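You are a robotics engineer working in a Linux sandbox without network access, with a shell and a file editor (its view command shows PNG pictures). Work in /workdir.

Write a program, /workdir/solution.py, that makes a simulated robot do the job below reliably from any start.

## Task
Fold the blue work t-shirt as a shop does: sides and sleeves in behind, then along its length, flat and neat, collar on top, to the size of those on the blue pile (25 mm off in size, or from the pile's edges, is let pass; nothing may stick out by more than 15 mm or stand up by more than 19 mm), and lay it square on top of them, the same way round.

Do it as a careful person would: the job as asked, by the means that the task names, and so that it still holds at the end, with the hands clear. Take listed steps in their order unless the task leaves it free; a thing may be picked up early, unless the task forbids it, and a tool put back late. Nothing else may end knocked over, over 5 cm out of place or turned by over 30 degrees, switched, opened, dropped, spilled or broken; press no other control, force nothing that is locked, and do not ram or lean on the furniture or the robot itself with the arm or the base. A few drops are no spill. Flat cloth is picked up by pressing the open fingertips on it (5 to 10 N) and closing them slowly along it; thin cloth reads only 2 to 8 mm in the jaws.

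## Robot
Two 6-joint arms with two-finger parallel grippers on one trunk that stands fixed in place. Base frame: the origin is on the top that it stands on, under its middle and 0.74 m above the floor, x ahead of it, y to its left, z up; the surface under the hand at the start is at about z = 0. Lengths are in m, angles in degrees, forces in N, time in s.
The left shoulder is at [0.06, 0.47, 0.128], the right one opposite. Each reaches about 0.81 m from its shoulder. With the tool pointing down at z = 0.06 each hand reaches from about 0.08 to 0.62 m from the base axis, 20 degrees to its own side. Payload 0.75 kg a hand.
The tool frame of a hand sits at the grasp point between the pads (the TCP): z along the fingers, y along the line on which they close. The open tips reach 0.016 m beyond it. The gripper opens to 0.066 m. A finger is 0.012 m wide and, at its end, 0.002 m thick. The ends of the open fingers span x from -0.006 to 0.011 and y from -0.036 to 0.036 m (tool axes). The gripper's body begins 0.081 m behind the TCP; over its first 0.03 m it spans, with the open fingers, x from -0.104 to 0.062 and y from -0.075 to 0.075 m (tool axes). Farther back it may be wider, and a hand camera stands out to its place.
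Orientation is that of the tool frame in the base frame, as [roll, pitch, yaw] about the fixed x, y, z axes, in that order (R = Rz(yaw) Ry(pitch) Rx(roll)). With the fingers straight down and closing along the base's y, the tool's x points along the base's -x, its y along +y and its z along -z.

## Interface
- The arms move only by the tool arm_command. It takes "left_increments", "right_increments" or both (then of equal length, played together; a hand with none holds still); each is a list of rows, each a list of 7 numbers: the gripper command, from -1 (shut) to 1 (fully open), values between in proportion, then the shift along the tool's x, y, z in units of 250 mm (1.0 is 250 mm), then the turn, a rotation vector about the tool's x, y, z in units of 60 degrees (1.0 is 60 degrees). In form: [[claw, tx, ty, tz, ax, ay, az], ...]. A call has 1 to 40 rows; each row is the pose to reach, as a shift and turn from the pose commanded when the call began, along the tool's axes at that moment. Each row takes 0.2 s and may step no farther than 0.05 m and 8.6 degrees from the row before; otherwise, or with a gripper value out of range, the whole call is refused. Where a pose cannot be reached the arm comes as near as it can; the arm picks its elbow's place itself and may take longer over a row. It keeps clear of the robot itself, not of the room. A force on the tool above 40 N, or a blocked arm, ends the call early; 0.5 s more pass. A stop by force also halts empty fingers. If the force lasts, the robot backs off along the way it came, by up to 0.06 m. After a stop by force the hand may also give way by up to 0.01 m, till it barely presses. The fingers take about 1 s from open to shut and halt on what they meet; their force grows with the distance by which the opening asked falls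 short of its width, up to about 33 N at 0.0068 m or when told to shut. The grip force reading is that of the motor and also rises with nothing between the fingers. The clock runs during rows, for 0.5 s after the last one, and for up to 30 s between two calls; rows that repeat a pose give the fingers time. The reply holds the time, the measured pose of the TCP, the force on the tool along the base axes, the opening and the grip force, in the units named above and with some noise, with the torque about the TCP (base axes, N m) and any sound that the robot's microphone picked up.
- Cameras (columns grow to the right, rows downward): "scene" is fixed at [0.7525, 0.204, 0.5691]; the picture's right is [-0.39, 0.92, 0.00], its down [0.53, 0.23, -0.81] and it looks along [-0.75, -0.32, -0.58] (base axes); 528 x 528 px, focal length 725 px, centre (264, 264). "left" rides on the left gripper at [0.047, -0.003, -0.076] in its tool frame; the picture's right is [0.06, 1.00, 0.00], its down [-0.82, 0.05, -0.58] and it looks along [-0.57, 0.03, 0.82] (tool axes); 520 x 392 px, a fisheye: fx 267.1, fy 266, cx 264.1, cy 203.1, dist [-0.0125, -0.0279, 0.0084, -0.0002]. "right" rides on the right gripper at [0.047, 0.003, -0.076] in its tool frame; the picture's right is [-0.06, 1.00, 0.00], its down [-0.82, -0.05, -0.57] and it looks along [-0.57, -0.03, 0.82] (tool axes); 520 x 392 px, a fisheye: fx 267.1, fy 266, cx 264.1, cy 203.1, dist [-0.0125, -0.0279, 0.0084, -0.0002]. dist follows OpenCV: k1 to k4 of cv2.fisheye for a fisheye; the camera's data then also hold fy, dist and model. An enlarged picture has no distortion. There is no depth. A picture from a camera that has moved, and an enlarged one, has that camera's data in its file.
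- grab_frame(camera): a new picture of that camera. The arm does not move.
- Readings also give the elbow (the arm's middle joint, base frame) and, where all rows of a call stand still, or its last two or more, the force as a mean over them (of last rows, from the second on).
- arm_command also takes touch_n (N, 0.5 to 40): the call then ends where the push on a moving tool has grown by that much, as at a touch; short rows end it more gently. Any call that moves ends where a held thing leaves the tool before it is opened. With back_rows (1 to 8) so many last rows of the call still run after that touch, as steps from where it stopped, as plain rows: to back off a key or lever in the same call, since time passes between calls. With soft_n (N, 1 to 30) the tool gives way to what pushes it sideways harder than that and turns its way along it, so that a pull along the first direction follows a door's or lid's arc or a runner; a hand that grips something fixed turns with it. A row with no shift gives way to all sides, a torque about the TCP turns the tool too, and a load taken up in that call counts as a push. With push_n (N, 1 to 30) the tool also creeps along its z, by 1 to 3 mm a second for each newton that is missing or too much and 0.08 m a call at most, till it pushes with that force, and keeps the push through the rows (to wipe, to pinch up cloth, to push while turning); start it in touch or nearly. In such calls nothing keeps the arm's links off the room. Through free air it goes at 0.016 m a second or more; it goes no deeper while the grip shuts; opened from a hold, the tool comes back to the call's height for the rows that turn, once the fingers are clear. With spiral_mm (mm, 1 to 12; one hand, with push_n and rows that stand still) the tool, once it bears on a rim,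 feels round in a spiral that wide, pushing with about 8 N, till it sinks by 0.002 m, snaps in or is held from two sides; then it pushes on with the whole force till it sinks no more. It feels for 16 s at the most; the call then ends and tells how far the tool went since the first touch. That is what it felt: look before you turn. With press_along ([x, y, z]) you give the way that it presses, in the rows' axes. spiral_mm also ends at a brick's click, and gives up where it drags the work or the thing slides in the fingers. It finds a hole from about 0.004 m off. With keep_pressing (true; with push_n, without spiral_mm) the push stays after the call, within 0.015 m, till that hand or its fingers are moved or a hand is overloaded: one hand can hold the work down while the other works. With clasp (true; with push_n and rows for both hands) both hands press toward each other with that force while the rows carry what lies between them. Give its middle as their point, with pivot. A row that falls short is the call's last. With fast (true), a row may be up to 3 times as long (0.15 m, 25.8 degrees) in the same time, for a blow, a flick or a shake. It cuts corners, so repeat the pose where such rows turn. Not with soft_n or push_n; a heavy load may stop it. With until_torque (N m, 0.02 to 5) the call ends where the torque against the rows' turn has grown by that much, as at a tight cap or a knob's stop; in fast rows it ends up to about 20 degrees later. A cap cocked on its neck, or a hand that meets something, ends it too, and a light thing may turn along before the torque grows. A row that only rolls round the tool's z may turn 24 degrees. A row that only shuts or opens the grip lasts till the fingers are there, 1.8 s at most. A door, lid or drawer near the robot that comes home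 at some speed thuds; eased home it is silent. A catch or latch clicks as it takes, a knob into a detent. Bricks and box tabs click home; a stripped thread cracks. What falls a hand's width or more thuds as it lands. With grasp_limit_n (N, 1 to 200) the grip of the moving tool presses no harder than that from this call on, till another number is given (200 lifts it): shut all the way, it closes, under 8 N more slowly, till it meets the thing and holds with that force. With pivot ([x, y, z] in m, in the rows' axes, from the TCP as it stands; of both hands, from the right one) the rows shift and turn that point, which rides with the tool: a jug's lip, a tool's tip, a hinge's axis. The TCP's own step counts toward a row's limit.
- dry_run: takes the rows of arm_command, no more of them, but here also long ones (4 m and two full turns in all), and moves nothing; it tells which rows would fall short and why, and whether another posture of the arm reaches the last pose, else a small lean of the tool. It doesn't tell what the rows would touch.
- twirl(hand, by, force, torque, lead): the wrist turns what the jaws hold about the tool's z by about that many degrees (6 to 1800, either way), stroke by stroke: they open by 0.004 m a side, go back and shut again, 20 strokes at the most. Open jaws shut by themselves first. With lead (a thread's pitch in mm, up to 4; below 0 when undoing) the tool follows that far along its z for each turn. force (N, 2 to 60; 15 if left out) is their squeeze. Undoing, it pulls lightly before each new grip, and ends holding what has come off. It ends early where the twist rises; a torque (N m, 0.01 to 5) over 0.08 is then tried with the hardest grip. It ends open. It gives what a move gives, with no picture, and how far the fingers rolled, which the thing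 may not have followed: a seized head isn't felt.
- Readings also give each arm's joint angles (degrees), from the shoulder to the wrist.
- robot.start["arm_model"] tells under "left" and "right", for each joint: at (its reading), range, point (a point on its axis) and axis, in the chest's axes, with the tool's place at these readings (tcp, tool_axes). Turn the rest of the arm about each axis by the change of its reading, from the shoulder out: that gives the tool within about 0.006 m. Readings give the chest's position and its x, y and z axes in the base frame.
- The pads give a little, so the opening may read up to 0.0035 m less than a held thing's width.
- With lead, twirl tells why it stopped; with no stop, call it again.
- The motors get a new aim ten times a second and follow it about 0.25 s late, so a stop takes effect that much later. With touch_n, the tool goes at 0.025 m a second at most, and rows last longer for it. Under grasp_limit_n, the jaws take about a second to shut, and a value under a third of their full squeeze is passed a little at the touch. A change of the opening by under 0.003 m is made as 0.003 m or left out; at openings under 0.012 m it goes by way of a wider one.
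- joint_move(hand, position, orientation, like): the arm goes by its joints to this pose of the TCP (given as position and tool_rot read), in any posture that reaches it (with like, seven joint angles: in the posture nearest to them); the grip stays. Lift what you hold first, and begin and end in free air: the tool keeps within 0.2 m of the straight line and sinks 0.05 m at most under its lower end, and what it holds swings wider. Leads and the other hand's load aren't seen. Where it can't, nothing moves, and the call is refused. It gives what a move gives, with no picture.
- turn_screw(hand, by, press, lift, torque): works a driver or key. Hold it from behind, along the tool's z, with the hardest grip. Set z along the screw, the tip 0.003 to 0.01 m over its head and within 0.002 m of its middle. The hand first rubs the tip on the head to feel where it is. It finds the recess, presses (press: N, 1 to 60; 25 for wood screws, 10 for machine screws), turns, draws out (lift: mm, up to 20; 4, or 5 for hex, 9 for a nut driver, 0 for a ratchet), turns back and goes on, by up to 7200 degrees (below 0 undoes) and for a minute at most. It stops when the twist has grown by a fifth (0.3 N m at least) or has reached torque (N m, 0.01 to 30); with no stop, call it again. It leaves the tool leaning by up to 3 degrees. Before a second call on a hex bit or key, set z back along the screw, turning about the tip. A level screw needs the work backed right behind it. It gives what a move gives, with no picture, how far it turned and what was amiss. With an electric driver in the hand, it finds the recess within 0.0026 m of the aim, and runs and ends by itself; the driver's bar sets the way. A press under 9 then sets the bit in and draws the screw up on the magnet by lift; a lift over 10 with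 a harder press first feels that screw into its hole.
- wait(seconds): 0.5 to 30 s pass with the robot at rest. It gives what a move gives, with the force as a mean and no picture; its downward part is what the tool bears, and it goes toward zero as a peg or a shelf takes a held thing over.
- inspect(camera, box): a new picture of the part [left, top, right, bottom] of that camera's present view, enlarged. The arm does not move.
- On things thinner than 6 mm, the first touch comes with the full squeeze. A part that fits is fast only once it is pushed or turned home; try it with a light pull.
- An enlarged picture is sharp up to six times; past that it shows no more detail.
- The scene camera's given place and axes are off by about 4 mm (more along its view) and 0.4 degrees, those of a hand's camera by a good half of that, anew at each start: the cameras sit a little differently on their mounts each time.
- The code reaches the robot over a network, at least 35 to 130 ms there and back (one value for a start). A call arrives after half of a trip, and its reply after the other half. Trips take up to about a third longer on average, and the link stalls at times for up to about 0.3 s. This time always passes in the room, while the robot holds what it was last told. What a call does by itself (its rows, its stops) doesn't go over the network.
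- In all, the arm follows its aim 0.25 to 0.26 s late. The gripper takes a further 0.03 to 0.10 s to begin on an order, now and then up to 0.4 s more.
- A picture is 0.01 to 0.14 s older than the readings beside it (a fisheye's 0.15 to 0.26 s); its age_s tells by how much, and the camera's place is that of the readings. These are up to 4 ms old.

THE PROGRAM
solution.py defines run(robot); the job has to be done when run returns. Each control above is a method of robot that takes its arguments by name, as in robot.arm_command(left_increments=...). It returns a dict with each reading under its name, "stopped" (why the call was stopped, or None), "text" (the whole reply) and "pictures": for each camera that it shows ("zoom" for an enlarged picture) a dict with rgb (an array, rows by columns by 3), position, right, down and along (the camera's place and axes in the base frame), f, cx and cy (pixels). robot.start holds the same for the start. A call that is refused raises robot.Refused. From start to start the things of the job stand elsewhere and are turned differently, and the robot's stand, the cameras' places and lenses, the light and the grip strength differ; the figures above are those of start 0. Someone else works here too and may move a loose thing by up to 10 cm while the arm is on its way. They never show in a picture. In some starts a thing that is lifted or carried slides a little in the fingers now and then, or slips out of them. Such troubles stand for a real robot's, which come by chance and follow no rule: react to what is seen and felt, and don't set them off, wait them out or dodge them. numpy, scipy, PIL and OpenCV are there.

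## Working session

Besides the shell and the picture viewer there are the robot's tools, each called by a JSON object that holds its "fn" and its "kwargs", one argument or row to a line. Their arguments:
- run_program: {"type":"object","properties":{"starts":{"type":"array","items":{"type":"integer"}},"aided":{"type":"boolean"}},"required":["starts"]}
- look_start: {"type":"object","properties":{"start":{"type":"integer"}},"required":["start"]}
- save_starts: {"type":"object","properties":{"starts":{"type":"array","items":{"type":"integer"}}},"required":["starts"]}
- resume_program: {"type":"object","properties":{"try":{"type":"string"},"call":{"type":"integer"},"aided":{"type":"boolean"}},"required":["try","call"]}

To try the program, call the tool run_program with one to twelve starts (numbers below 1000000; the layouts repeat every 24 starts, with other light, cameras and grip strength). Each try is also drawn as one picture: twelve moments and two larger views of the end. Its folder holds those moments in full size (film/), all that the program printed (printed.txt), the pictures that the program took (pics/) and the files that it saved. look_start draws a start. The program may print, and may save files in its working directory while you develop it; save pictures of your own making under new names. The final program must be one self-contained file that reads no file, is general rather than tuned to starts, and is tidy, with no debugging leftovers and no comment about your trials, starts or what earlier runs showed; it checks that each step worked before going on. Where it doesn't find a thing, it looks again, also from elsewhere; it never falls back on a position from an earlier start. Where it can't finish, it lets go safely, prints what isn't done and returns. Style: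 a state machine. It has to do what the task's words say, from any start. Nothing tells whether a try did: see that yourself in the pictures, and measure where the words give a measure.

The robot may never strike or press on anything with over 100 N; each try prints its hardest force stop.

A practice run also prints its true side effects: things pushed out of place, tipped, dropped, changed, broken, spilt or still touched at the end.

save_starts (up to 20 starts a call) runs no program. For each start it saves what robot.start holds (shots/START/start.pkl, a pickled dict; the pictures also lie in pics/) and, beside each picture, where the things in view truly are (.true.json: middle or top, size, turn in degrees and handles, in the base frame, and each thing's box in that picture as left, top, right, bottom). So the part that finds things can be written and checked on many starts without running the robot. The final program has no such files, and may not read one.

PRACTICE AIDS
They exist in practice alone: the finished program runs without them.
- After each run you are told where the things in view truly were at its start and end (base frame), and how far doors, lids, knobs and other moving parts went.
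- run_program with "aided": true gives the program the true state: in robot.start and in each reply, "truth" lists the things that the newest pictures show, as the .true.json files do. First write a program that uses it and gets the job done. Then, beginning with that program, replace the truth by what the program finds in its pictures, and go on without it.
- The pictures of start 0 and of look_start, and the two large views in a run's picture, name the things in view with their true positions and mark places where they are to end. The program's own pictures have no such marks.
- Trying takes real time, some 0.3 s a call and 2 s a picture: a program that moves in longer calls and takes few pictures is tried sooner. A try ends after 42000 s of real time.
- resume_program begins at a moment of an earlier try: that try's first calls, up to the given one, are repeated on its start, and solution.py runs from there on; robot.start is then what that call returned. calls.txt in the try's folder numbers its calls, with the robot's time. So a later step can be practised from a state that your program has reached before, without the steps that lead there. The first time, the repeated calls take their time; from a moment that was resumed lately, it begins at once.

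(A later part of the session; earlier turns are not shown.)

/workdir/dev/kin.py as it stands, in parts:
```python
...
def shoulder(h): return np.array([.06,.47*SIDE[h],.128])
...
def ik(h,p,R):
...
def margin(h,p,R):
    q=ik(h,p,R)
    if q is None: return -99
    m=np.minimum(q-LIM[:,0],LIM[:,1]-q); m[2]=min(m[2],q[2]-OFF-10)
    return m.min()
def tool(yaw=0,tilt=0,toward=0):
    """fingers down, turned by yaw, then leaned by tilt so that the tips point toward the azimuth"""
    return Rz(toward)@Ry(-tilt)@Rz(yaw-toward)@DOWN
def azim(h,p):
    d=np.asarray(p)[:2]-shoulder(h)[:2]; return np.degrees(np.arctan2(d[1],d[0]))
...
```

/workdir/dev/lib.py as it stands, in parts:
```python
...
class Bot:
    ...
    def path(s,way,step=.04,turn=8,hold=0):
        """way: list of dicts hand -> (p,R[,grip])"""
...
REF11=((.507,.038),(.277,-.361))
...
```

View /workdir/viz/s.png

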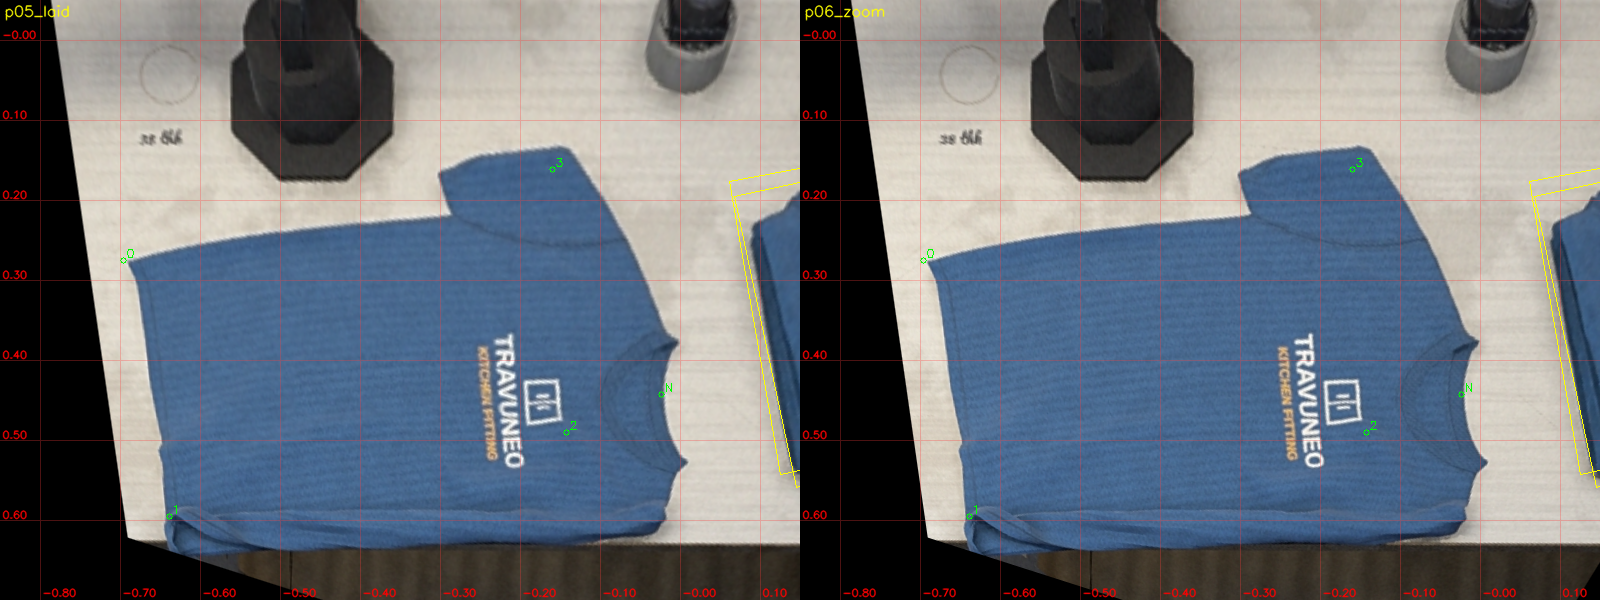

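```bash
cd /workdir && cat > dev/lay.py <<'E'
import sys,pickle,json,glob; sys.path.insert(0,'/workdir/dev')
from lib import *
for s in range(24):
    f=glob.glob(f'shots/{s}/pics/*.true.json'); T={}
    for g in f:
        for t in json.load(open(g))['things']: T[(t['name'],tuple(t['centre']))]=t
    sh=[t for t in T.values() if 'neck' in t]; pl=sorted([t for t in T.values() if 'folded' in t['name']],key=lambda t:-t['centre'][2])
    o=[t['name'] for t in T.values() if 'neck' not in t and 'folded' not in t['name']]
    if not sh: print(s,'no shirt'); continue
    t=sh[0]['own_corners']; a0,a2=complex(*REF11[0]),complex(*REF11[1]); b0,b2=complex(*t[0][:2]),complex(*t[2][:2])
    m=lambda pt:(lambda z:np.array([z.real,z.imag]))(b0+(complex(*pt)-a0)*(b2-b0)/(a2-a0))
    S,H=m((.445,-.407)),m((.447,-.105))
    print(s,'S',S,'H',H,'rL(H) %.2f rR(H) %.2f rL(S) %.2f'%(np.linalg.norm(H-[.06,.47]),np.linalg.norm(H-[.06,-.47]),np.linalg.norm(S-[.06,.47])),'sc %.3f'%abs((b2-b0)/(a2-a0)),'pile',[(p['centre'][:2],p['yaw'],p['size'][:2]) for p in pl][:1],o)
E
python dev/lay.py
```

```text
0 S [ 0.45  -0.289] H [0.5   0.008] rL(H) 0.64 rR(H) 0.65 rL(S) 0.85 sc 0.999 pile [([0.388, 0.42], 89.0, [0.286, 0.372])] []
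1 S [ 0.511 -0.395] H [ 0.528 -0.094] rL(H) 0.73 rR(H) 0.60 rL(S) 0.98 sc 1.000 pile [] []
2 S [ 0.508 -0.417] H [ 0.47  -0.118] rL(H) 0.72 rR(H) 0.54 rL(S) 0.99 sc 1.000 pile [([0.347, 0.246], 102.0, [0.286, 0.372])] []
3 S [ 0.413 -0.515] H [ 0.475 -0.22 ] rL(H) 0.81 rR(H) 0.48 rL(S) 1.05 sc 0.998 pile [([0.358, 0.295], 103.0, [0.286, 0.372])] []
4 S [ 0.533 -0.206] H [0.497 0.094] rL(H) 0.58 rR(H) 0.71 rL(S) 0.82 sc 0.998 pile [([0.386, 0.565], 96.0, [0.286, 0.372])] []
5 S [ 0.526 -0.184] H [0.421 0.099] rL(H) 0.52 rR(H) 0.67 rL(S) 0.80 sc 0.999 pile [] []
6 S [ 0.371 -0.267] H [0.452 0.023] rL(H) 0.59 rR(H) 0.63 rL(S) 0.80 sc 0.998 pile [([0.371, 0.451], 98.0, [0.286, 0.372])] []
7 S [ 0.471 -0.421] H [ 0.448 -0.12 ] rL(H) 0.71 rR(H) 0.52 rL(S) 0.98 sc 1.000 pile [([0.292, 0.234], 81.0, [0.286, 0.372])] []
8 S [ 0.449 -0.312] H [ 0.496 -0.013] rL(H) 0.65 rR(H) 0.63 rL(S) 0.87 sc 1.000 pile [] []
9 S [ 0.498 -0.15 ] H [0.47  0.151] rL(H) 0.52 rR(H) 0.74 rL(S) 0.76 sc 1.000 pile [([0.375, 0.541], 92.0, [0.286, 0.372])] []
10 S [ 0.435 -0.209] H [0.411 0.091] rL(H) 0.52 rR(H) 0.66 rL(S) 0.78 sc 1.000 pile [([0.379, 0.45], 91.0, [0.286, 0.372])] []
11 S [ 0.445 -0.407] H [ 0.447 -0.105] rL(H) 0.69 rR(H) 0.53 rL(S) 0.96 sc 1.000 pile [([0.368, 0.313], 71.0, [0.286, 0.372])] []
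12 S [ 0.481 -0.182] H [0.447 0.118] rL(H) 0.52 rR(H) 0.70 rL(S) 0.78 sc 1.000 pile [] []
13 S [ 0.483 -0.469] H [ 0.427 -0.173] rL(H) 0.74 rR(H) 0.47 rL(S) 1.03 sc 0.999 pile [([0.363, 0.326], 80.0, [0.286, 0.372])] []
14 S [ 0.4   -0.494] H [ 0.493 -0.207] rL(H) 0.80 rR(H) 0.51 rL(S) 1.02 sc 0.999 pile [([0.319, 0.23], 85.0, [0.286, 0.372])] []
15 S [ 0.429 -0.252] H [0.448 0.049] rL(H) 0.57 rR(H) 0.65 rL(S) 0.81 sc 0.999 pile [([0.364, 0.386], 90.0, [0.286, 0.372])] []
16 S [ 0.422 -0.274] H [0.493 0.019] rL(H) 0.62 rR(H) 0.65 rL(S) 0.83 sc 1.000 pile [([0.363, 0.501], 100.0, [0.286, 0.372])] []
17 S [ 0.378 -0.514] H [ 0.496 -0.236] rL(H) 0.83 rR(H) 0.49 rL(S) 1.03 sc 0.999 pile [([0.363, 0.292], 85.0, [0.286, 0.372])] []
18 S [ 0.504 -0.27 ] H [0.39 0.01] rL(H) 0.57 rR(H) 0.58 rL(S) 0.86 sc 1.001 pile [([0.386, 0.4], 87.0, [0.286, 0.372])] []
19 S [ 0.448 -0.26 ] H [0.516 0.035] rL(H) 0.63 rR(H) 0.68 rL(S) 0.83 sc 1.000 pile [([0.362, 0.41], 79.0, [0.286, 0.372])] []
20 S [ 0.384 -0.257] H [0.379 0.045] rL(H) 0.53 rR(H) 0.61 rL(S) 0.80 sc 0.999 pile [([0.36, 0.464], 89.0, [0.286, 0.372])] []
21 S [ 0.488 -0.221] H [0.509 0.081] rL(H) 0.59 rR(H) 0.71 rL(S) 0.81 sc 1.001 pile [] []
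22 S [ 0.541 -0.23 ] H [0.538 0.072] rL(H) 0.62 rR(H) 0.72 rL(S) 0.85 sc 0.999 pile [] ['worktop oil bottle']
23 S [ 0.418 -0.402] H [ 0.506 -0.114] rL(H) 0.73 rR(H) 0.57 rL(S) 0.94 sc 1.000 pile [([0.329, 0.21], 81.0, [0.286, 0.372])] []
```

View /workdir/runs/012_start218/film.png

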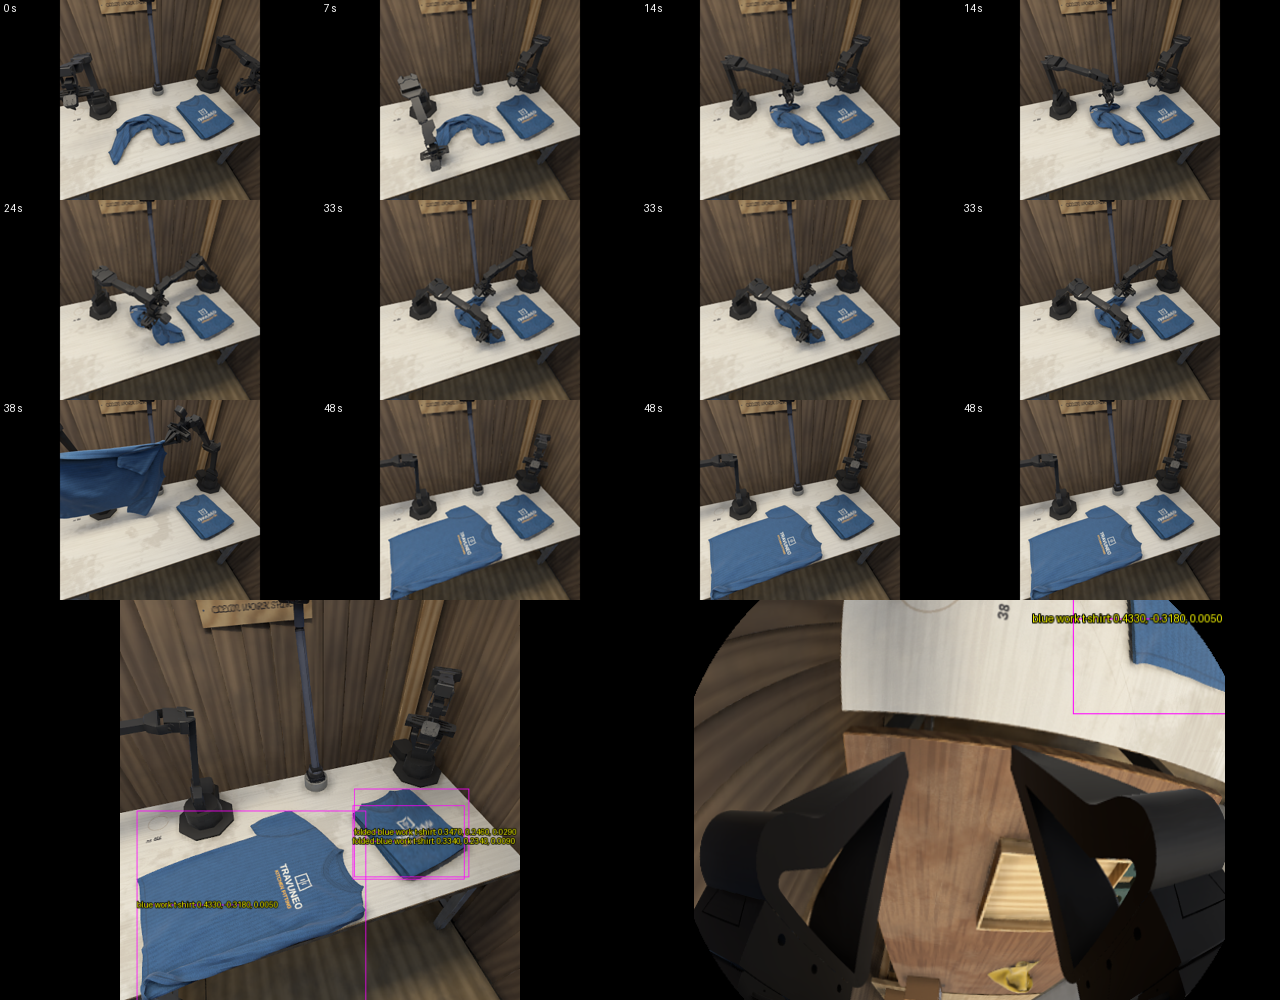

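```bash
cd /workdir && cat dev/views.py; ls runs/012_start218/film; cat runs/012_start218/calls.txt | cut -c1-150 | head -30; grep -l "left the tool" runs/*/printed.txt
```

```text
import sys,glob,pickle; sys.path.insert(0,'/workdir/dev')
from cam import *
X,Y=np.meshgrid(np.arange(.1,.62,.02),np.arange(-.7,.35,.02)); P=np.stack([X,Y,0*X],-1)
out=[]
for d in glob.glob('/workdir/shots/*'):
    s=int(d.split('/')[-1]); r=pickle.load(open(d+'/start.pkl','rb')); p=r['pictures']['scene']
    uv=project(p,P); c=((uv>0)&(uv<528)).all(-1).mean()
    uv=project(p,P+[0,0,.3]); c2=((uv>0)&(uv<528)).all(-1).mean()
    out.append((round(c,2),round(c2,2),s,s%24,p['position'].round(2).tolist(),p['f'],r['left_position']))
for o in sorted(out,reverse=True)[:22]: print(*o)
00_0s.png
01_7s.png
02_14s.png
03_14s.png
04_24s.png
05_33s.png
06_33s.png
07_33s.png
08_38s.png
09_48s.png
10_48s.png
11_48s.png
1 2.0 s arm_command
2 3.3 s arm_command
3 4.3 s arm_command
4 7.0 s arm_command
5 11.4 s arm_command
6 13.8 s arm_command
7 14.0 s grab_frame
8 16.0 s arm_command
9 16.2 s grab_frame
10 17.2 s arm_command
11 18.3 s arm_command
12 23.9 s arm_command
13 25.1 s arm_command
14 26.6 s arm_command
15 27.6 s arm_command
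16 33.3 s arm_command
17 33.4 s grab_frame
18 38.3 s arm_command
19 38.4 s grab_frame
20 43.4 s arm_command
21 47.9 s arm_command
22 48.0 s grab_frame
23 48.1 s inspect
runs/009_start11/printed.txt
runs/009_start35/printed.txt
```

{"fn": "save_starts", "kwargs": {
  "starts": [30,54,78,102,126,34,58,82,106,130,42,66,90,114,138,44,68,92,116,140]
}}

```text
shots/30: start.pkl, pics/000_scene.true.json, pics/000_right.true.json, pics/000_left.true.json
shots/54: start.pkl, pics/000_scene.true.json, pics/000_right.true.json, pics/000_left.true.json
shots/78: start.pkl, pics/000_scene.true.json, pics/000_right.true.json, pics/000_left.true.json
shots/102: start.pkl, pics/000_scene.true.json, pics/000_right.true.json, pics/000_left.true.json
shots/126: start.pkl, pics/000_scene.true.json, pics/000_right.true.json, pics/000_left.true.json
shots/34: start.pkl, pics/000_scene.true.json, pics/000_right.true.json, pics/000_left.true.json
shots/58: start.pkl, pics/000_scene.true.json, pics/000_right.true.json, pics/000_left.true.json
shots/82: start.pkl, pics/000_scene.true.json, pics/000_right.true.json, pics/000_left.true.json
shots/106: start.pkl, pics/000_scene.true.json, pics/000_right.true.json, pics/000_left.true.json
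shots/130: start.pkl, pics/000_scene.true.json, pics/000_right.true.json, pics/000_left.true.json
shots/42: start.pkl, pics/000_scene.true.json, pics/000_right.true.json, pics/000_left.true.json
shots/66: start.pkl, pics/000_scene.true.json, pics/000_right.true.json, pics/000_left.true.json
shots/90: start.pkl, pics/000_scene.true.json, pics/000_right.true.json, pics/000_left.true.json
shots/114: start.pkl, pics/000_scene.true.json, pics/000_right.true.json, pics/000_left.true.json
shots/138: start.pkl, pics/000_scene.true.json, pics/000_right.true.json, pics/000_left.true.json
shots/44: start.pkl, pics/000_scene.true.json, pics/000_right.true.json, pics/000_left.true.json
shots/68: start.pkl, pics/000_scene.true.json, pics/000_right.true.json, pics/000_left.true.json
shots/92: start.pkl, pics/000_scene.true.json, pics/000_right.true.json, pics/000_left.true.json
shots/116: start.pkl, pics/000_scene.true.json, pics/000_right.true.json, pics/000_left.true.json
shots/140: start.pkl, pics/000_scene.true.json, pics/000_right.true.json, pics/000_left.true.json
```

{"fn": "save_starts", "kwargs": {
  "starts": [39,63,87,111,135,24,48,72,96,120,43,67,91,115,139,40,64,88,112,136]
}}

```text
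shots/39: start.pkl, pics/000_scene.true.json, pics/000_right.true.json, pics/000_left.true.json
shots/63: start.pkl, pics/000_scene.true.json, pics/000_right.true.json, pics/000_left.true.json
shots/87: start.pkl, pics/000_scene.true.json, pics/000_right.true.json, pics/000_left.true.json
shots/111: start.pkl, pics/000_scene.true.json, pics/000_right.true.json, pics/000_left.true.json
shots/135: start.pkl, pics/000_scene.true.json, pics/000_right.true.json, pics/000_left.true.json
shots/24: start.pkl, pics/000_scene.true.json, pics/000_right.true.json, pics/000_left.true.json
shots/48: start.pkl, pics/000_scene.true.json, pics/000_right.true.json, pics/000_left.true.json
shots/72: start.pkl, pics/000_scene.true.json, pics/000_right.true.json, pics/000_left.true.json
shots/96: start.pkl, pics/000_scene.true.json, pics/000_right.true.json, pics/000_left.true.json
shots/120: start.pkl, pics/000_scene.true.json, pics/000_right.true.json, pics/000_left.true.json
shots/43: start.pkl, pics/000_scene.true.json, pics/000_right.true.json, pics/000_left.true.json
shots/67: start.pkl, pics/000_scene.true.json, pics/000_right.true.json, pics/000_left.true.json
shots/91: start.pkl, pics/000_scene.true.json, pics/000_right.true.json, pics/000_left.true.json
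shots/115: start.pkl, pics/000_scene.true.json, pics/000_right.true.json, pics/000_left.true.json
shots/139: start.pkl, pics/000_scene.true.json, pics/000_right.true.json, pics/000_left.true.json
shots/40: start.pkl, pics/000_scene.true.json, pics/000_right.true.json, pics/000_left.true.json
shots/64: start.pkl, pics/000_scene.true.json, pics/000_right.true.json, pics/000_left.true.json
shots/88: start.pkl, pics/000_scene.true.json, pics/000_right.true.json, pics/000_left.true.json
shots/112: start.pkl, pics/000_scene.true.json, pics/000_right.true.json, pics/000_left.true.json
shots/136: start.pkl, pics/000_scene.true.json, pics/000_right.true.json, pics/000_left.true.json
```

```bash
cd /workdir && sed -i 's/\[:22\]/[:45]/; s/,r\[.left_position.\]))/))/' dev/views.py && python dev/views.py
```

```text
1.0 0.89 218 2 [0.9, -0.26, 0.86] 377.8
0.98 0.89 171 3 [0.78, 0.22, 0.97] 410.2
0.97 0.88 74 2 [0.85, 0.34, 0.83] 427.2
0.96 0.83 146 2 [0.81, 0.14, 0.94] 397.9
0.94 0.81 50 2 [0.9, -0.2, 0.83] 386.9
0.93 0.78 179 11 [0.8, -0.07, 0.92] 385.7
0.92 0.8 299 11 [0.93, 0.18, 0.81] 393.0
0.92 0.79 11 11 [0.87, 0.11, 0.85] 396.5
0.91 0.83 3 3 [1.27, -0.42, 0.87] 562.4
0.91 0.82 227 11 [1.03, -0.18, 0.67] 376.5
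0.91 0.81 147 3 [1.05, -0.01, 0.67] 377.7
0.91 0.77 219 3 [0.86, -0.05, 0.87] 396.3
0.9 0.79 170 2 [0.88, 0.36, 0.76] 438.0
0.89 0.79 123 3 [1.03, -0.16, 0.68] 386.8
0.89 0.77 155 11 [0.92, -0.12, 0.8] 389.3
0.88 0.79 203 11 [0.87, -0.31, 0.77] 411.9
0.87 0.72 107 11 [0.71, 0.38, 0.88] 550.0
0.85 0.84 251 11 [1.1, -0.61, 0.96] 635.3
0.85 0.71 131 11 [0.74, -0.11, 0.91] 411.0
0.84 0.79 99 3 [1.7, -0.05, 0.97] 725.3
0.83 0.74 243 3 [0.92, -0.25, 0.7] 414.4
0.83 0.73 51 3 [0.93, -0.18, 0.72] 410.7
0.82 0.74 75 3 [1.17, -0.11, 1.02] 577.4
0.81 0.83 83 11 [1.08, -0.74, 0.83] 673.4
0.81 0.75 27 3 [1.37, 0.14, 0.79] 587.1
0.81 0.74 2 2 [1.24, -0.23, 0.88] 588.8
0.8 0.82 194 2 [0.81, -0.64, 0.64] 511.1
0.8 0.72 23 23 [1.16, 0.16, 1.01] 601.5
0.8 0.71 5 5 [-0.0, 0.46, 0.66] 725.3
0.8 0.7 195 3 [1.07, 0.29, 1.1] 651.0
0.78 0.69 26 2 [1.09, 0.35, 1.04] 671.0
0.76 0.74 14 14 [0.84, -0.47, 0.7] 488.7
0.76 0.62 64 16 [0.81, -0.24, 0.73] 505.0
0.75 0.79 242 2 [0.76, -0.59, 0.72] 519.1
0.75 0.78 172 4 [-0.11, 0.48, 0.56] 725.3
0.75 0.64 58 10 [-0.03, 0.41, 0.62] 725.3
0.74 0.6 112 16 [0.81, -0.18, 0.7] 506.0
0.72 0.72 43 19 [-0.02, 0.4, 0.61] 725.3
0.71 0.62 136 16 [0.86, -0.3, 0.65] 509.9
0.71 0.6 9 9 [-0.11, 0.35, 0.67] 725.3
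0.71 0.47 42 18 [0.13, 0.3, 0.74] 725.3
0.7 0.61 1 1 [1.12, -0.13, 0.75] 725.3
0.69 0.73 22 22 [0.21, -0.74, 0.72] 690.4
0.69 0.57 16 16 [-0.01, 0.28, 0.75] 725.3
0.68 0.56 88 16 [0.7, -0.35, 0.79] 573.2
```

```bash
cd /workdir
cat > dev/lib2.py <<'E'
import numpy as np, time, cv2, os, pickle
from scipy.spatial.transform import Rotation as Rot
from kin import *
np.set_printoptions(precision=3,suppress=True,linewidth=200)
HANDS=('left','right')
def log(*a):
    with open('log.txt','a') as f: print(*a,file=f)
class Bot:
    def __init__(s,robot,cmd=None):
        s.robot=robot; s.r=robot.start; s.n=0; s.t0=time.time(); s.hist=[]; s.k=0
        s.grip={h:(-1 if s.r[h+'_gripper_force']>3 else min(1,s.r[h+'_gripper_width']/.033-1)) for h in HANDS}
        s.cmd=cmd or {h:(s.pos(h),s.rot(h)) for h in HANDS}
        s.truth={}
        s.note(s.r)
    def note(s,r):
        for t in r.get('truth') or []:
            s.truth['shirt' if 'neck' in t else ('top' if t['centre'][2]>.02 else 'low') if 'folded' in t['name'] else t['name']]=t
    def pos(s,h): return np.array(s.r[h+'_position'])
    def rot(s,h): return Rot.from_euler('xyz',s.r[h+'_tool_rot'],degrees=True).as_matrix()
    def force(s,h): return np.array(s.r[h+'_wrist_force'])
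    def width(s,h): return s.r[h+'_gripper_width']
    def call(s,name,**k):
        r=getattr(s.robot,name)(**k); s.n+=1
        if 'left_position' in r: s.r=r
        s.note(r)
        if r.get('stopped'): log('  stopped:',r['stopped'])
        if name=='arm_command':
            s.hist.append(dict(n=s.n,cmd=dict(s.cmd),read={k:v for k,v in r.items() if k not in('pictures','truth')})); pickle.dump(s.hist,open('hist.pkl','wb'))
        return r
    def say(s,tag=''):
        log(f"[{s.n} t={s.r['time_s']} real={time.time()-s.t0:.0f}] {tag}",*[f"{h[0].upper()} {s.pos(h)} d{((s.pos(h)-s.cmd[h][0])*1000).round().astype(int)} F{s.force(h).round().astype(int)} w{s.r[h+'_gripper_width']}" for h in HANDS])
    def play(s,paths,**k):
        n=len(next(iter(paths.values())))
        for i in range(0,n,40):
            a={}
            for h,P in paths.items():
                p0,R0=s.cmd[h]
                a[h+'_increments']=[[float(np.clip(g,-1,1)),*(R0.T@(p-p0)/.25).tolist(),*(Rot.from_matrix(R0.T@R).as_rotvec(degrees=True)/60).tolist()] for p,R,g in P[i:i+40]]
                s.cmd[h]=P[i:i+40][-1][:2]; s.grip[h]=P[i:i+40][-1][2]
            r=s.call('arm_command',**a,**k)
            if r.get('stopped'):
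                for h in paths: s.cmd[h]=(s.pos(h),s.rot(h))
                break
        return r
    def path(s,way,step=.04,turn=8,hold=0):
        hands=sorted({h for w in way for h in w if h in HANDS})
        cur={h:(*s.cmd[h],s.grip[h]) for h in hands}; out={h:[] for h in hands}
        for w in way:
            nxt={}
            for h in hands:
                t=tuple(w.get(h,()))+(None,)*3
                nxt[h]=tuple(cur[h][i] if t[i] is None else (np.array(t[i],float) if i<2 else t[i]) for i in range(3))
            n=1
            for h in hands:
                n=max(n,np.linalg.norm(nxt[h][0]-cur[h][0])/w.get('step',step),np.degrees(Rot.from_matrix(cur[h][1].T@nxt[h][1]).magnitude())/turn)
            n=int(np.ceil(n))
            for h in hands:
                rv=Rot.from_matrix(cur[h][1].T@nxt[h][1]).as_rotvec()
                for i in range(1,n+1):
                    out[h].append((cur[h][0]+(nxt[h][0]-cur[h][0])*i/n,cur[h][1]@Rot.from_rotvec(rv*i/n).as_matrix(),nxt[h][2]))
            cur=nxt
        for h in hands: out[h]+=[out[h][-1]]*hold
        return out
    def go(s,*way,step=.049,turn=8.5,hold=0,**k):
        P=s.path(way,step,turn,hold)
        for h in P:
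            m=[margin(h,p,R) for p,R,g in P[h]]
            if min(m)<0: i=int(np.argmin(m)); log('  !! margin',h,round(min(m),1),P[h][i][0],ik(h,*P[h][i][:2]))
        return s.play(P,**k)
    def shot(s,cam,box=None,name=None):
        r=s.call('grab_frame',camera=cam) if box is None else s.call('inspect',camera=cam,box=[int(b) for b in box])
        p=dict(next(iter(r['pictures'].values()))); p['cam']=cam; p['read']={k:v for k,v in s.r.items() if k not in('pictures','text')}; p['truth']=r.get('truth'); p['cmd']=dict(s.cmd); p['n']=s.n
        s.k+=1; pickle.dump(p,open(f'p{s.k:02d}_{name or ""}_{cam}.pkl','wb'))
        return p
def START(): return int(os.getcwd().split('start')[-1].split('_')[0])
def lean(h,p,yaw=None,extra=5,least=0,toward=None):
    az=azim(h,p)
    for t in range(least,100,2):
        R=tool(az if yaw is None else yaw,t,az if toward is None else toward)
        if margin(h,p,R)>extra: return R
    log('  !! unreachable',h,p); return R
def tipz(R,w=.066):
    c=np.array([[x,y,.016] for x in(-.006,.011) for y in(-w/2-.003,w/2+.003)])@R.T
    return -c[:,2].min()
def claw(w): return min(1,w/.033-1)
def radius(h,p): return np.linalg.norm(np.array(p)[:2]-shoulder(h)[:2])
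def pinch(b,T,press=7,z0=0.0,high=.08,top=.03,w=.055,name=None):
    """T: hand -> (xy of the finger tips,R)"""
    T={h:(np.array(p)-(R@[.002,0,.016])[:2],R) for h,(p,R) in T.items()}
    b.go({h:([*p,z0+high+tipz(R,w)],R,claw(w)) for h,(p,R) in T.items()},{h:([*p,z0+top+tipz(R,w)],R) for h,(p,R) in T.items()})
    b.say('above')
    if name:
        for h in T: b.shot(h,name=name)
    g={}
    for h,(p,R) in T.items():
        k=min(3.4,.35/radius(h,p)**2)
        g[h]=(np.array([*p,z0+.002+tipz(R,w)-press/k/1000])-(b.pos(h)-b.cmd[h][0]),R)
    b.go(g,step=.02); b.say('pressed')
    b.go({h:(None,None,-1) for h in T}); b.say('shut')
def sim2(b,pt,ref=((.507,.038),(.277,-.361))):
    t=b.robot.start['truth'][0]['own_corners']
    a0,a2=complex(*ref[0]),complex(*ref[1]); b0,b2=complex(*t[0][:2]),complex(*t[2][:2])
    z=b0+(complex(*pt)-a0)*(b2-b0)/(a2-a0); return np.array([z.real,z.imag])
def tell(b):
    t=b.truth['shirt']; log('   truth',t['own_corners'],'N',t['neck'],'open',t['lies_open'],'top',t['top_z'])
def unit(v): v=np.array(v,float); return v/np.linalg.norm(v)
def ang(v): return np.degrees(np.arctan2(v[1],v[0]))
def dirv(a): return np.array([np.cos(np.radians(a)),np.sin(np.radians(a))])
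E
cat > solution.py <<'E'
import sys; sys.path.insert(0,'/workdir/dev')
from lib2 import *
#      over, rev height, end lean, pinch w, hang3
V={64:(.012,.29,20,.05,'along'),112:(.004,.29,0,.04,'along'),136:(.02,.29,20,.04,'along'),58:(.012,.29,0,.05,'across'),43:(.012,.29,20,.03,'along'),5:(.012,.29,20,.05,'across'),
   218:(.012,.29,20,.05,'across'),171:(.004,.29,0,.04,'across'),179:(.02,.29,20,.04,'across'),74:(.012,.29,0,.03,'across')}
def W(l,r,yl=None,yr=None,**k): return {'left':(l,lean('left',l,yl)),'right':(r,lean('right',r,yr)),**k}
def run(robot):
    b=Bot(robot); over,rev,el,pw,kind=V[START()]
    def see(n,cams=('scene',)):
        for c in cams: b.shot(c,name=n)
        b.say(n); tell(b)
    ALL=('scene','left','right')
    S=sim2(b,(.445,-.407)); H=sim2(b,(.447,-.105)); a=ang(H-S)-ang((.002,.302))
    if radius('left',H)>.68:
        R=lean('right',[*H,.1])
        b.go({'left':([.2,.25,.25],lean('left',[.2,.25,.25])),'right':([*H,.15],R)})
        pinch(b,{'right':(H,R)},name='H1')
        u=unit(shoulder('left')[:2]-H); Q=H+u*.27; R2=lean('right',[*Q,.1])
        b.go({'right':([*(H+u*.05),.13],R)},{'right':([*(H+u*.2),.12],R2)},{'right':([*Q,.035],R2)})
        b.go({'right':(None,None,.3)})
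        b.go({'right':([*(Q-u*.05),.14],R2)},{'right':([*S,.15],tool(a-10))}); see('put')
        H=np.array(b.truth['shirt']['own_corners'][1][:2])-u*.018
    b.go({'left':([*H,.15],lean('left',[*H,.1])),'right':([*S,.15],tool(a-10))}); see('near',ALL)
    pinch(b,{'left':(H,lean('left',[*H,.1])),'right':(S,tool(a-10))},name='SH')
    yl=.03; D=.605
    b.go(W([.40,(H[1]+yl)/2,.25],[.43,(S[1]+yl-D+.06)/2,.25]),W([.42,yl,.54],[.45,yl-D,.54])); see('up')
    b.go(W([.52,yl,.48],[.52,yl-D,.48]),W([.40,yl,.33],[.42,yl-D,.33]),W([.17,yl,.08],[.21,yl-D,.06]),step=.04)
    b.go({h:(None,None,.4) for h in HANDS})
    b.go(W([.17,.05,.16],[.21,-.6,.16]),W([.25,.0,.3],[.28,-.5,.3],-30,0)); see('laid',ALL)
    t=b.truth['shirt']; H2=np.array(t['own_corners'][0][:2]); N=np.array(t['neck'][:2])
    th=ang(H2-N)+np.degrees(np.arctan2(.245,.655)); u=dirv(th); v=dirv(th-90)
    PS=N+v*.143+u*.024; PH=H2-v*.107-u*.015; log('PS',PS,'PH',PH,'th',th)
    pinch(b,{'left':(PH,lean('left',[*PH,.1],th-180,toward=th-180)),'right':(PS,lean('right',[*PS,.1],th,toward=th))},w=pw,name='side')
    D=np.linalg.norm(b.pos('left')[:2]-b.pos('right')[:2])+over
    yl=.19 if kind=='along' else .03
    x1=.19
    X=lambda x,z,**k:W([x,yl,z],[x,yl-D,z],-90,90,**k)
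    m=(PH+PS)/2; u=unit(PH-PS)
    b.go(W([*(m+u*D/2),.12],[*(m-u*D/2),.12],-90,90),X(.37,.51)); see('hang2')
    b.go(X(.37,.48),X(x1,rev),step=.03); see('flap1')
    E=lambda x,z,t:{'left':([x,yl,z],lean('left',[x,yl,z],-90) if kind!='along' else tool(-90,t,180)),'right':([x,yl-D,z],tool(90,t,180))}
    b.go(E(x1+.15,.16,el/2),E(x1+.286,.025,el),step=.03); see('down')
    b.go({h:(None,None,.0) for h in HANDS})
    b.go(E(x1+.296,.12,el),W([.25,.0,.3],[.28,-.45,.3],-30,0)); see('strip',ALL)
    yf=yl+.015-.308
    A=np.array([x1+.02,yf]); B=np.array([x1+.266,yf])
    if kind=='along':
        T={'left':(A,lean('left',[*A,.06],0,toward=0)),'right':(B,lean('right',[*B,.06],0,toward=0))}; w=.05
    else:
        A[0]-=.01; B[0]+=.01
        T={'left':(A,lean('left',[*A,.06],-90,toward=-90)),'right':(B,lean('right',[*B,.06],90,toward=90))}; w=.055
    b.go({h:([*p,.16],R) for h,(p,R) in T.items()})
    pinch(b,T,w=w,z0=.004,name='fold')
    D=np.linalg.norm(b.pos('left')[:2]-b.pos('right')[:2])+.004
    def Y(c,th,z):
        l=[*(np.array(c)+dirv(th)*D/2),z]; r=[*(np.array(c)-dirv(th)*D/2),z]
        return W(l,r,*((th-180,th-180) if kind=='along' else (th-270,th-90)))
    m=(A+B)/2; yc=-.06
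    b.go(Y(m+[0,.02],180,.12),Y(m+[-.03,.1],165,.3),Y([.25,yc],120,.41),Y([.18,yc],90,.41)); see('hang3')
    b.go(Y([.15,yc],90,.37),Y([.33,yc],90,.2),Y([.50,yc],90,.035),step=.03); see('down3')
    b.go({h:(None,None,.0) for h in HANDS})
    b.go(Y([.5,yc],90,.14),W([.25,.15,.3],[.25,-.3,.3],-30,30)); see('end',ALL)
    print('done',b.r['time_s'])
E
cat > dev/fake.py <<'E'
"""kinematic stand-in for the robot: checks rows and reach of a script without the simulator"""
import sys,os,pickle,json,glob,copy,importlib.util; sys.path.insert(0,'/workdir/dev')
import numpy as np
from scipy.spatial.transform import Rotation as Rot
from kin import *
class Fake:
    class Refused(Exception): pass
    def __init__(s,n):
        s.start=pickle.load(open(f'/workdir/shots/{n}/start.pkl','rb')); T={}
        for g in sorted(glob.glob(f'/workdir/shots/{n}/pics/*.true.json'),reverse=True):
            for t in json.load(open(g))['things']: T[(t['name'],tuple(t['centre']))]=t
        s.start['truth']=sorted(T.values(),key=lambda t:'neck' not in t); s.r=copy.deepcopy(s.start); s.hook=None
    def arm_command(s,**k):
        for h in('left','right'):
            rows=k.get(h+'_increments')
            if not rows: continue
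            p=np.array(s.r[h+'_position']); R=Rot.from_euler('xyz',s.r[h+'_tool_rot'],degrees=True).as_matrix(); a=np.array(rows)
            P=p+a[:,1:4]*.25@R.T; Q=R@Rot.from_rotvec(a[:,4:]*60,degrees=True).as_matrix()
            q=[ik(h,x,y) for x,y in zip([p,*P],[R,*Q])]
            for i in range(1,len(q)):
                if q[i] is not None and q[i-1] is not None and abs(q[i]-q[i-1]).max()>25: print('  jump',h,q[i-1].round(),q[i].round(),P[i-1].round(2))
            s.r[h+'_position']=P[-1].tolist(); s.r[h+'_tool_rot']=Rot.from_matrix(Q[-1]).as_euler('xyz',degrees=True).tolist(); s.r[h+'_gripper_width']=max(.003,(a[-1,0]+1)*.033); n=len(rows)
        s.r['time_s']=round(s.r['time_s']+n*.2+.6,1); s.r['stopped']=None
        if s.hook: s.hook(s)
        return dict(s.r)
    def grab_frame(s,camera): return dict(s.r,pictures={camera:s.start['pictures'][camera]})
    def inspect(s,camera,box): return s.grab_frame(camera)
def hook(s):
    l,r=np.array(s.r['left_position']),np.array(s.r['right_position']); t=s.r['truth'][0]
    if s.r['right_gripper_width']>.03 and r[2]<.04 and r[1]>-.1: t['own_corners'][1]=r.tolist()
    if l[2]>.5: t['own_corners'][0]=[.53,.05,0]; t['neck']=[.28,-.6,0]
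if __name__=='__main__':
    for n in sys.argv[1:]:
        d=f'/tmp/fake_start{n}'; os.system(f'rm -rf {d}; mkdir {d}'); os.chdir(d)
        sp=importlib.util.spec_from_file_location('sol','/workdir/solution.py'); m=importlib.util.module_from_spec(sp); sp.loader.exec_module(m)
        f=Fake(int(n)); f.hook=hook; print('==',n); m.run(f); os.system("grep -A1 '!!' log.txt | cut -c1-130")
E
python dev/fake.py 64 58 171
```

```text
  !! margin left -99 [0.493 0.019 0.15 ] None
[4 t=1.8 real=0] near L [0.493 0.019 0.15 ] d[0 0 0] F[1 0 0] w0.066 R [ 0.422 -0.274  0.15 ] d[0 0 0] F[0 0 0] w0.066
--
  !! margin left -99 [0.492 0.02  0.124] None
[5 t=3.2 real=0] above L [0.492 0.021 0.048] d[0 0 0] F[1 0 0] w0.055 R [ 0.424 -0.275  0.046] d[0 0 0] F[0 0 0] w0.055
--
  !! margin left -99 [ 0.228 -0.057  0.222] None
  !! margin left -99 [ 0.21  -0.103  0.131] None
[35 t=37.6 real=0] above L [ 0.21  -0.103  0.051] d[0 0 0] F[1 0 0] w0.05 R [ 0.458 -0.103  0.05 ] d[0 0 0] F[0 0 0] w0.05
  !! margin left -99 [ 0.205 -0.239  0.173] None
  !! margin left -6.5 [ 0.2   -0.258  0.131] [ 76.3    64.392  14.781  13.239  52.392 -17.076]
[35 t=38.2 real=0] above L [ 0.2   -0.252  0.053] d[0 0 0] F[0 0 0] w0.055 R [ 0.466 -0.261  0.05 ] d[0 0 0] F[-1  0  0] w0.055
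  !! margin left -99 [ 0.205 -0.239  0.173] None
  !! margin left -6.5 [ 0.2   -0.258  0.131] [ 76.3    64.392  14.781  13.239  52.392 -17.076]
[44 t=50.0 real=0] above L [ 0.2   -0.252  0.053] d[0 0 0] F[-1  1  0] w0.055 R [ 0.466 -0.261  0.05 ] d[0 0 0] F[ 0 -1  0] w0.055
== 64
done 53.0
== 58
done 54.2
== 171
done 66.0
```

```bash
cd /workdir && python - <<'E'
s=open('solution.py').read()
s=s.replace("lean('left',[*H,.1])),'right':([*S,.15]","lean('left',[*H,.15])),'right':([*S,.15]")
s=s.replace("pinch(b,{'left':(H,lean('left',[*H,.1]))","pinch(b,{'left':(H,lean('left',[*H,.13]))")
s=s.replace("A,lean('left',[*A,.06],0,toward=0))","A,lean('left',[*A,.09],0,toward=0))").replace("A,lean('left',[*A,.06],-90,toward=-90))","A,lean('left',[*A,.10],-90,toward=-90))")
s=s.replace("b.go({h:([*p,.16],R) for h,(p,R) in T.items()})","b.go({h:([p[0],p[1]+(.04 if h=='left' else 0),.13],R) for h,(p,R) in T.items()})")
s=s.replace("z0=.004,name='fold')","z0=.004,name='fold',high=.045)")
s=s.replace("R=lean('right',[*H,.1])","R=lean('right',[*H,.15])")
open('solution.py','w').write(s)
E
python dev/fake.py 64 58 171 5 43 218 179
```

```text
== 64
done 52.8
== 58
done 54.0
== 171
done 65.8
== 5
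done 54.4
== 43
done 53.0
== 218
done 66.2
== 179
done 66.0
```

{"fn": "run_program", "kwargs": {
  "starts": [64,112,136,58,43,218,171,179],
  "aided": true
}}

```text
start 64: the program ran to its end; ended at 69 s after 48 calls; force stops 0; side effects: none; picture: runs/015_start64/film.png
truly, at the start (base frame, m): blue work t-shirt middle [0.35, -0.02, 0.021], its own corners (two of the hem, then the upper outer ends) [[0.584, 0.145, 0.012], [0.505, 0.001, 0.002], [0.269, -0.191, 0.008], [0.373, 0.051, 0.035]], the middle of its top edge [0.298, -0.214, 0.002], 23% lying open
truly, at the end (base frame, m): blue work t-shirt middle [0.287, -0.175, 0.024], its own corners (two of the hem, then the upper outer ends) [[0.244, -0.2, 0.006], [0.373, -0.064, 0.015], [0.221, -0.228, 0.001], [0.248, -0.121, 0.007]], the middle of its top edge [0.188, -0.159, 0.009], 21% lying open
done 69.1

start 112: the program ran to its end; ended at 67 s after 48 calls; force stops 0; side effects: none; picture: runs/015_start112/film.png
truly, at the start (base frame, m): blue work t-shirt middle [0.35, -0.02, 0.021], its own corners (two of the hem, then the upper outer ends) [[0.584, 0.145, 0.012], [0.505, 0.001, 0.002], [0.269, -0.191, 0.008], [0.373, 0.051, 0.035]], the middle of its top edge [0.298, -0.214, 0.002], 23% lying open
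truly, at the end (base frame, m): blue work t-shirt middle [0.281, -0.182, 0.026], its own corners (two of the hem, then the upper outer ends) [[0.212, -0.15, 0.023], [0.374, -0.02, 0.01], [0.316, -0.265, 0.001], [0.21, -0.131, 0.035]], the middle of its top edge [0.347, -0.234, 0.009], 23% lying open
done 66.4

start 136: the program ran to its end; ended at 69 s after 48 calls; force stops 0; side effects: none; picture: runs/015_start136/film.png
truly, at the start (base frame, m): blue work t-shirt middle [0.35, -0.02, 0.021], its own corners (two of the hem, then the upper outer ends) [[0.584, 0.145, 0.012], [0.505, 0.001, 0.002], [0.269, -0.191, 0.008], [0.373, 0.051, 0.035]], the middle of its top edge [0.298, -0.214, 0.002], 23% lying open
truly, at the end (base frame, m): blue work t-shirt middle [0.283, -0.177, 0.024], its own corners (two of the hem, then the upper outer ends) [[0.259, -0.21, 0.018], [0.348, -0.029, 0.012], [0.247, -0.249, 0.015], [0.213, -0.124, 0.033]], the middle of its top edge [0.182, -0.179, 0.01], 21% lying open
done 68.8

start 58: the program ran to its end; ended at 65 s after 48 calls; force stops 0; side effects: none; picture: runs/015_start58/film.png
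truly, at the start (base frame, m): blue work t-shirt middle [0.288, 0.009, 0.021], its own corners (two of the hem, then the upper outer ends) [[0.459, 0.239, 0.012], [0.43, 0.078, 0.002], [0.264, -0.178, 0.008], [0.289, 0.084, 0.035]], the middle of its top edge [0.3, -0.191, 0.002], 23% lying open; folded blue work t-shirt middle [0.379, 0.45, 0.029], turned 91.0 degrees; folded blue work t-shirt middle [0.362, 0.444, 0.009], turned 89.0 degrees
truly, at the end (base frame, m): blue work t-shirt middle [0.345, -0.313, 0.007], its own corners (two of the hem, then the upper outer ends) [[0.406, 0.05, 0.002], [0.268, 0.041, 0.002], [0.396, -0.473, 0.001], [0.284, -0.499, 0.005]], the middle of its top edge [0.352, -0.617, 0.002], 51% lying open; folded blue work t-shirt middle [0.379, 0.45, 0.029], turned 91.0 degrees; folded blue work t-shirt middle [0.362, 0.444, 0.009], turned 89.0 degrees
done 64.8

start 43: the program ran to its end; ended at 72 s after 48 calls; force stops 0; side effects: none; picture: runs/015_start43/film.png
truly, at the start (base frame, m): blue work t-shirt middle [0.373, -0.006, 0.021], its own corners (two of the hem, then the upper outer ends) [[0.606, 0.161, 0.012], [0.529, 0.016, 0.002], [0.294, -0.178, 0.008], [0.396, 0.064, 0.035]], the middle of its top edge [0.324, -0.201, 0.002], 23% lying open; folded blue work t-shirt middle [0.362, 0.41, 0.029], turned 79.0 degrees; folded blue work t-shirt middle [0.346, 0.408, 0.009], turned 77.0 degrees
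truly, at the end (base frame, m): blue work t-shirt middle [0.267, -0.176, 0.026], its own corners (two of the hem, then the upper outer ends) [[0.209, -0.143, 0.016], [0.297, 0.002, 0.007], [0.262, -0.279, 0.001], [0.196, -0.149, 0.05]], the middle of its top edge [0.318, -0.188, 0.002], 23% lying open; folded blue work t-shirt middle [0.362, 0.41, 0.029], turned 79.0 degrees; folded blue work t-shirt middle [0.346, 0.408, 0.009], turned 77.0 degrees
done 71.4

start 218: the program ran to its end; ended at 87 s after 57 calls; force stops 0; side effects: none; picture: runs/015_start218/film.png
truly, at the start (base frame, m): blue work t-shirt middle [0.35, -0.206, 0.021], its own corners (two of the hem, then the upper outer ends) [[0.51, 0.032, 0.012], [0.488, -0.131, 0.002], [0.335, -0.394, 0.008], [0.347, -0.131, 0.035]], the middle of its top edge [0.371, -0.405, 0.002], 23% lying open; folded blue work t-shirt middle [0.347, 0.246, 0.029], turned 102.0 degrees; folded blue work t-shirt middle [0.334, 0.234, 0.009], turned 100.0 degrees
truly, at the end (base frame, m): blue work t-shirt middle [0.344, 0.051, 0.034], its own corners (two of the hem, then the upper outer ends) [[0.404, 0.085, 0.002], [0.221, 0.018, 0.009], [0.277, 0.011, 0.001], [0.35, 0.122, 0.001]], the middle of its top edge [0.366, 0.083, 0.01], 14% lying open; folded blue work t-shirt middle [0.347, 0.274, 0.029], turned 99.0 degrees; folded blue work t-shirt middle [0.334, 0.257, 0.009], turned 97.0 degrees
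done 86.4

start 171: the program ran to its end; ended at 83 s after 57 calls; force stops 0; side effects: none; picture: runs/015_start171/film.png
truly, at the start (base frame, m): blue work t-shirt middle [0.333, -0.264, 0.021], its own corners (two of the hem, then the upper outer ends) [[0.562, -0.092, 0.012], [0.488, -0.238, 0.002], [0.258, -0.437, 0.008], [0.354, -0.193, 0.035]], the middle of its top edge [0.288, -0.46, 0.002], 23% lying open; folded blue work t-shirt middle [0.358, 0.295, 0.029], turned 103.0 degrees; folded blue work t-shirt middle [0.346, 0.283, 0.009], turned 100.0 degrees
truly, at the end (base frame, m): blue work t-shirt middle [0.268, -0.192, 0.025], its own corners (two of the hem, then the upper outer ends) [[0.236, -0.169, 0.002], [0.34, 0.018, 0.002], [0.271, -0.267, 0.001], [0.23, -0.148, 0.022]], the middle of its top edge [0.314, -0.23, 0.002], 25% lying open; folded blue work t-shirt middle [0.358, 0.295, 0.029], turned 103.0 degrees; folded blue work t-shirt middle [0.346, 0.283, 0.009], turned 100.0 degrees
done 83.2

start 179: the program ran to its end; ended at 81 s after 57 calls; force stops 2, the hardest at 40 N; side effects: none; picture: runs/015_start179/film.png
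truly, at the start (base frame, m): blue work t-shirt middle [0.317, -0.177, 0.021], its own corners (two of the hem, then the upper outer ends) [[0.507, 0.038, 0.012], [0.463, -0.121, 0.002], [0.277, -0.361, 0.008], [0.323, -0.103, 0.035]], the middle of its top edge [0.311, -0.378, 0.002], 23% lying open; folded blue work t-shirt middle [0.368, 0.313, 0.029], turned 71.0 degrees; folded blue work t-shirt middle [0.354, 0.304, 0.009], turned 69.0 degrees
truly, at the end (base frame, m): blue work t-shirt middle [0.392, -0.017, 0.02], its own corners (two of the hem, then the upper outer ends) [[0.222, 0.068, 0.002], [0.148, 0.048, 0.002], [0.403, -0.017, 0.005], [0.336, -0.029, 0.017]], the middle of its top edge [0.339, -0.087, 0.002], 24% lying open; folded blue work t-shirt middle [0.368, 0.313, 0.029], turned 71.0 degrees; folded blue work t-shirt middle [0.354, 0.304, 0.009], turned 69.0 degrees
done 80.3
```

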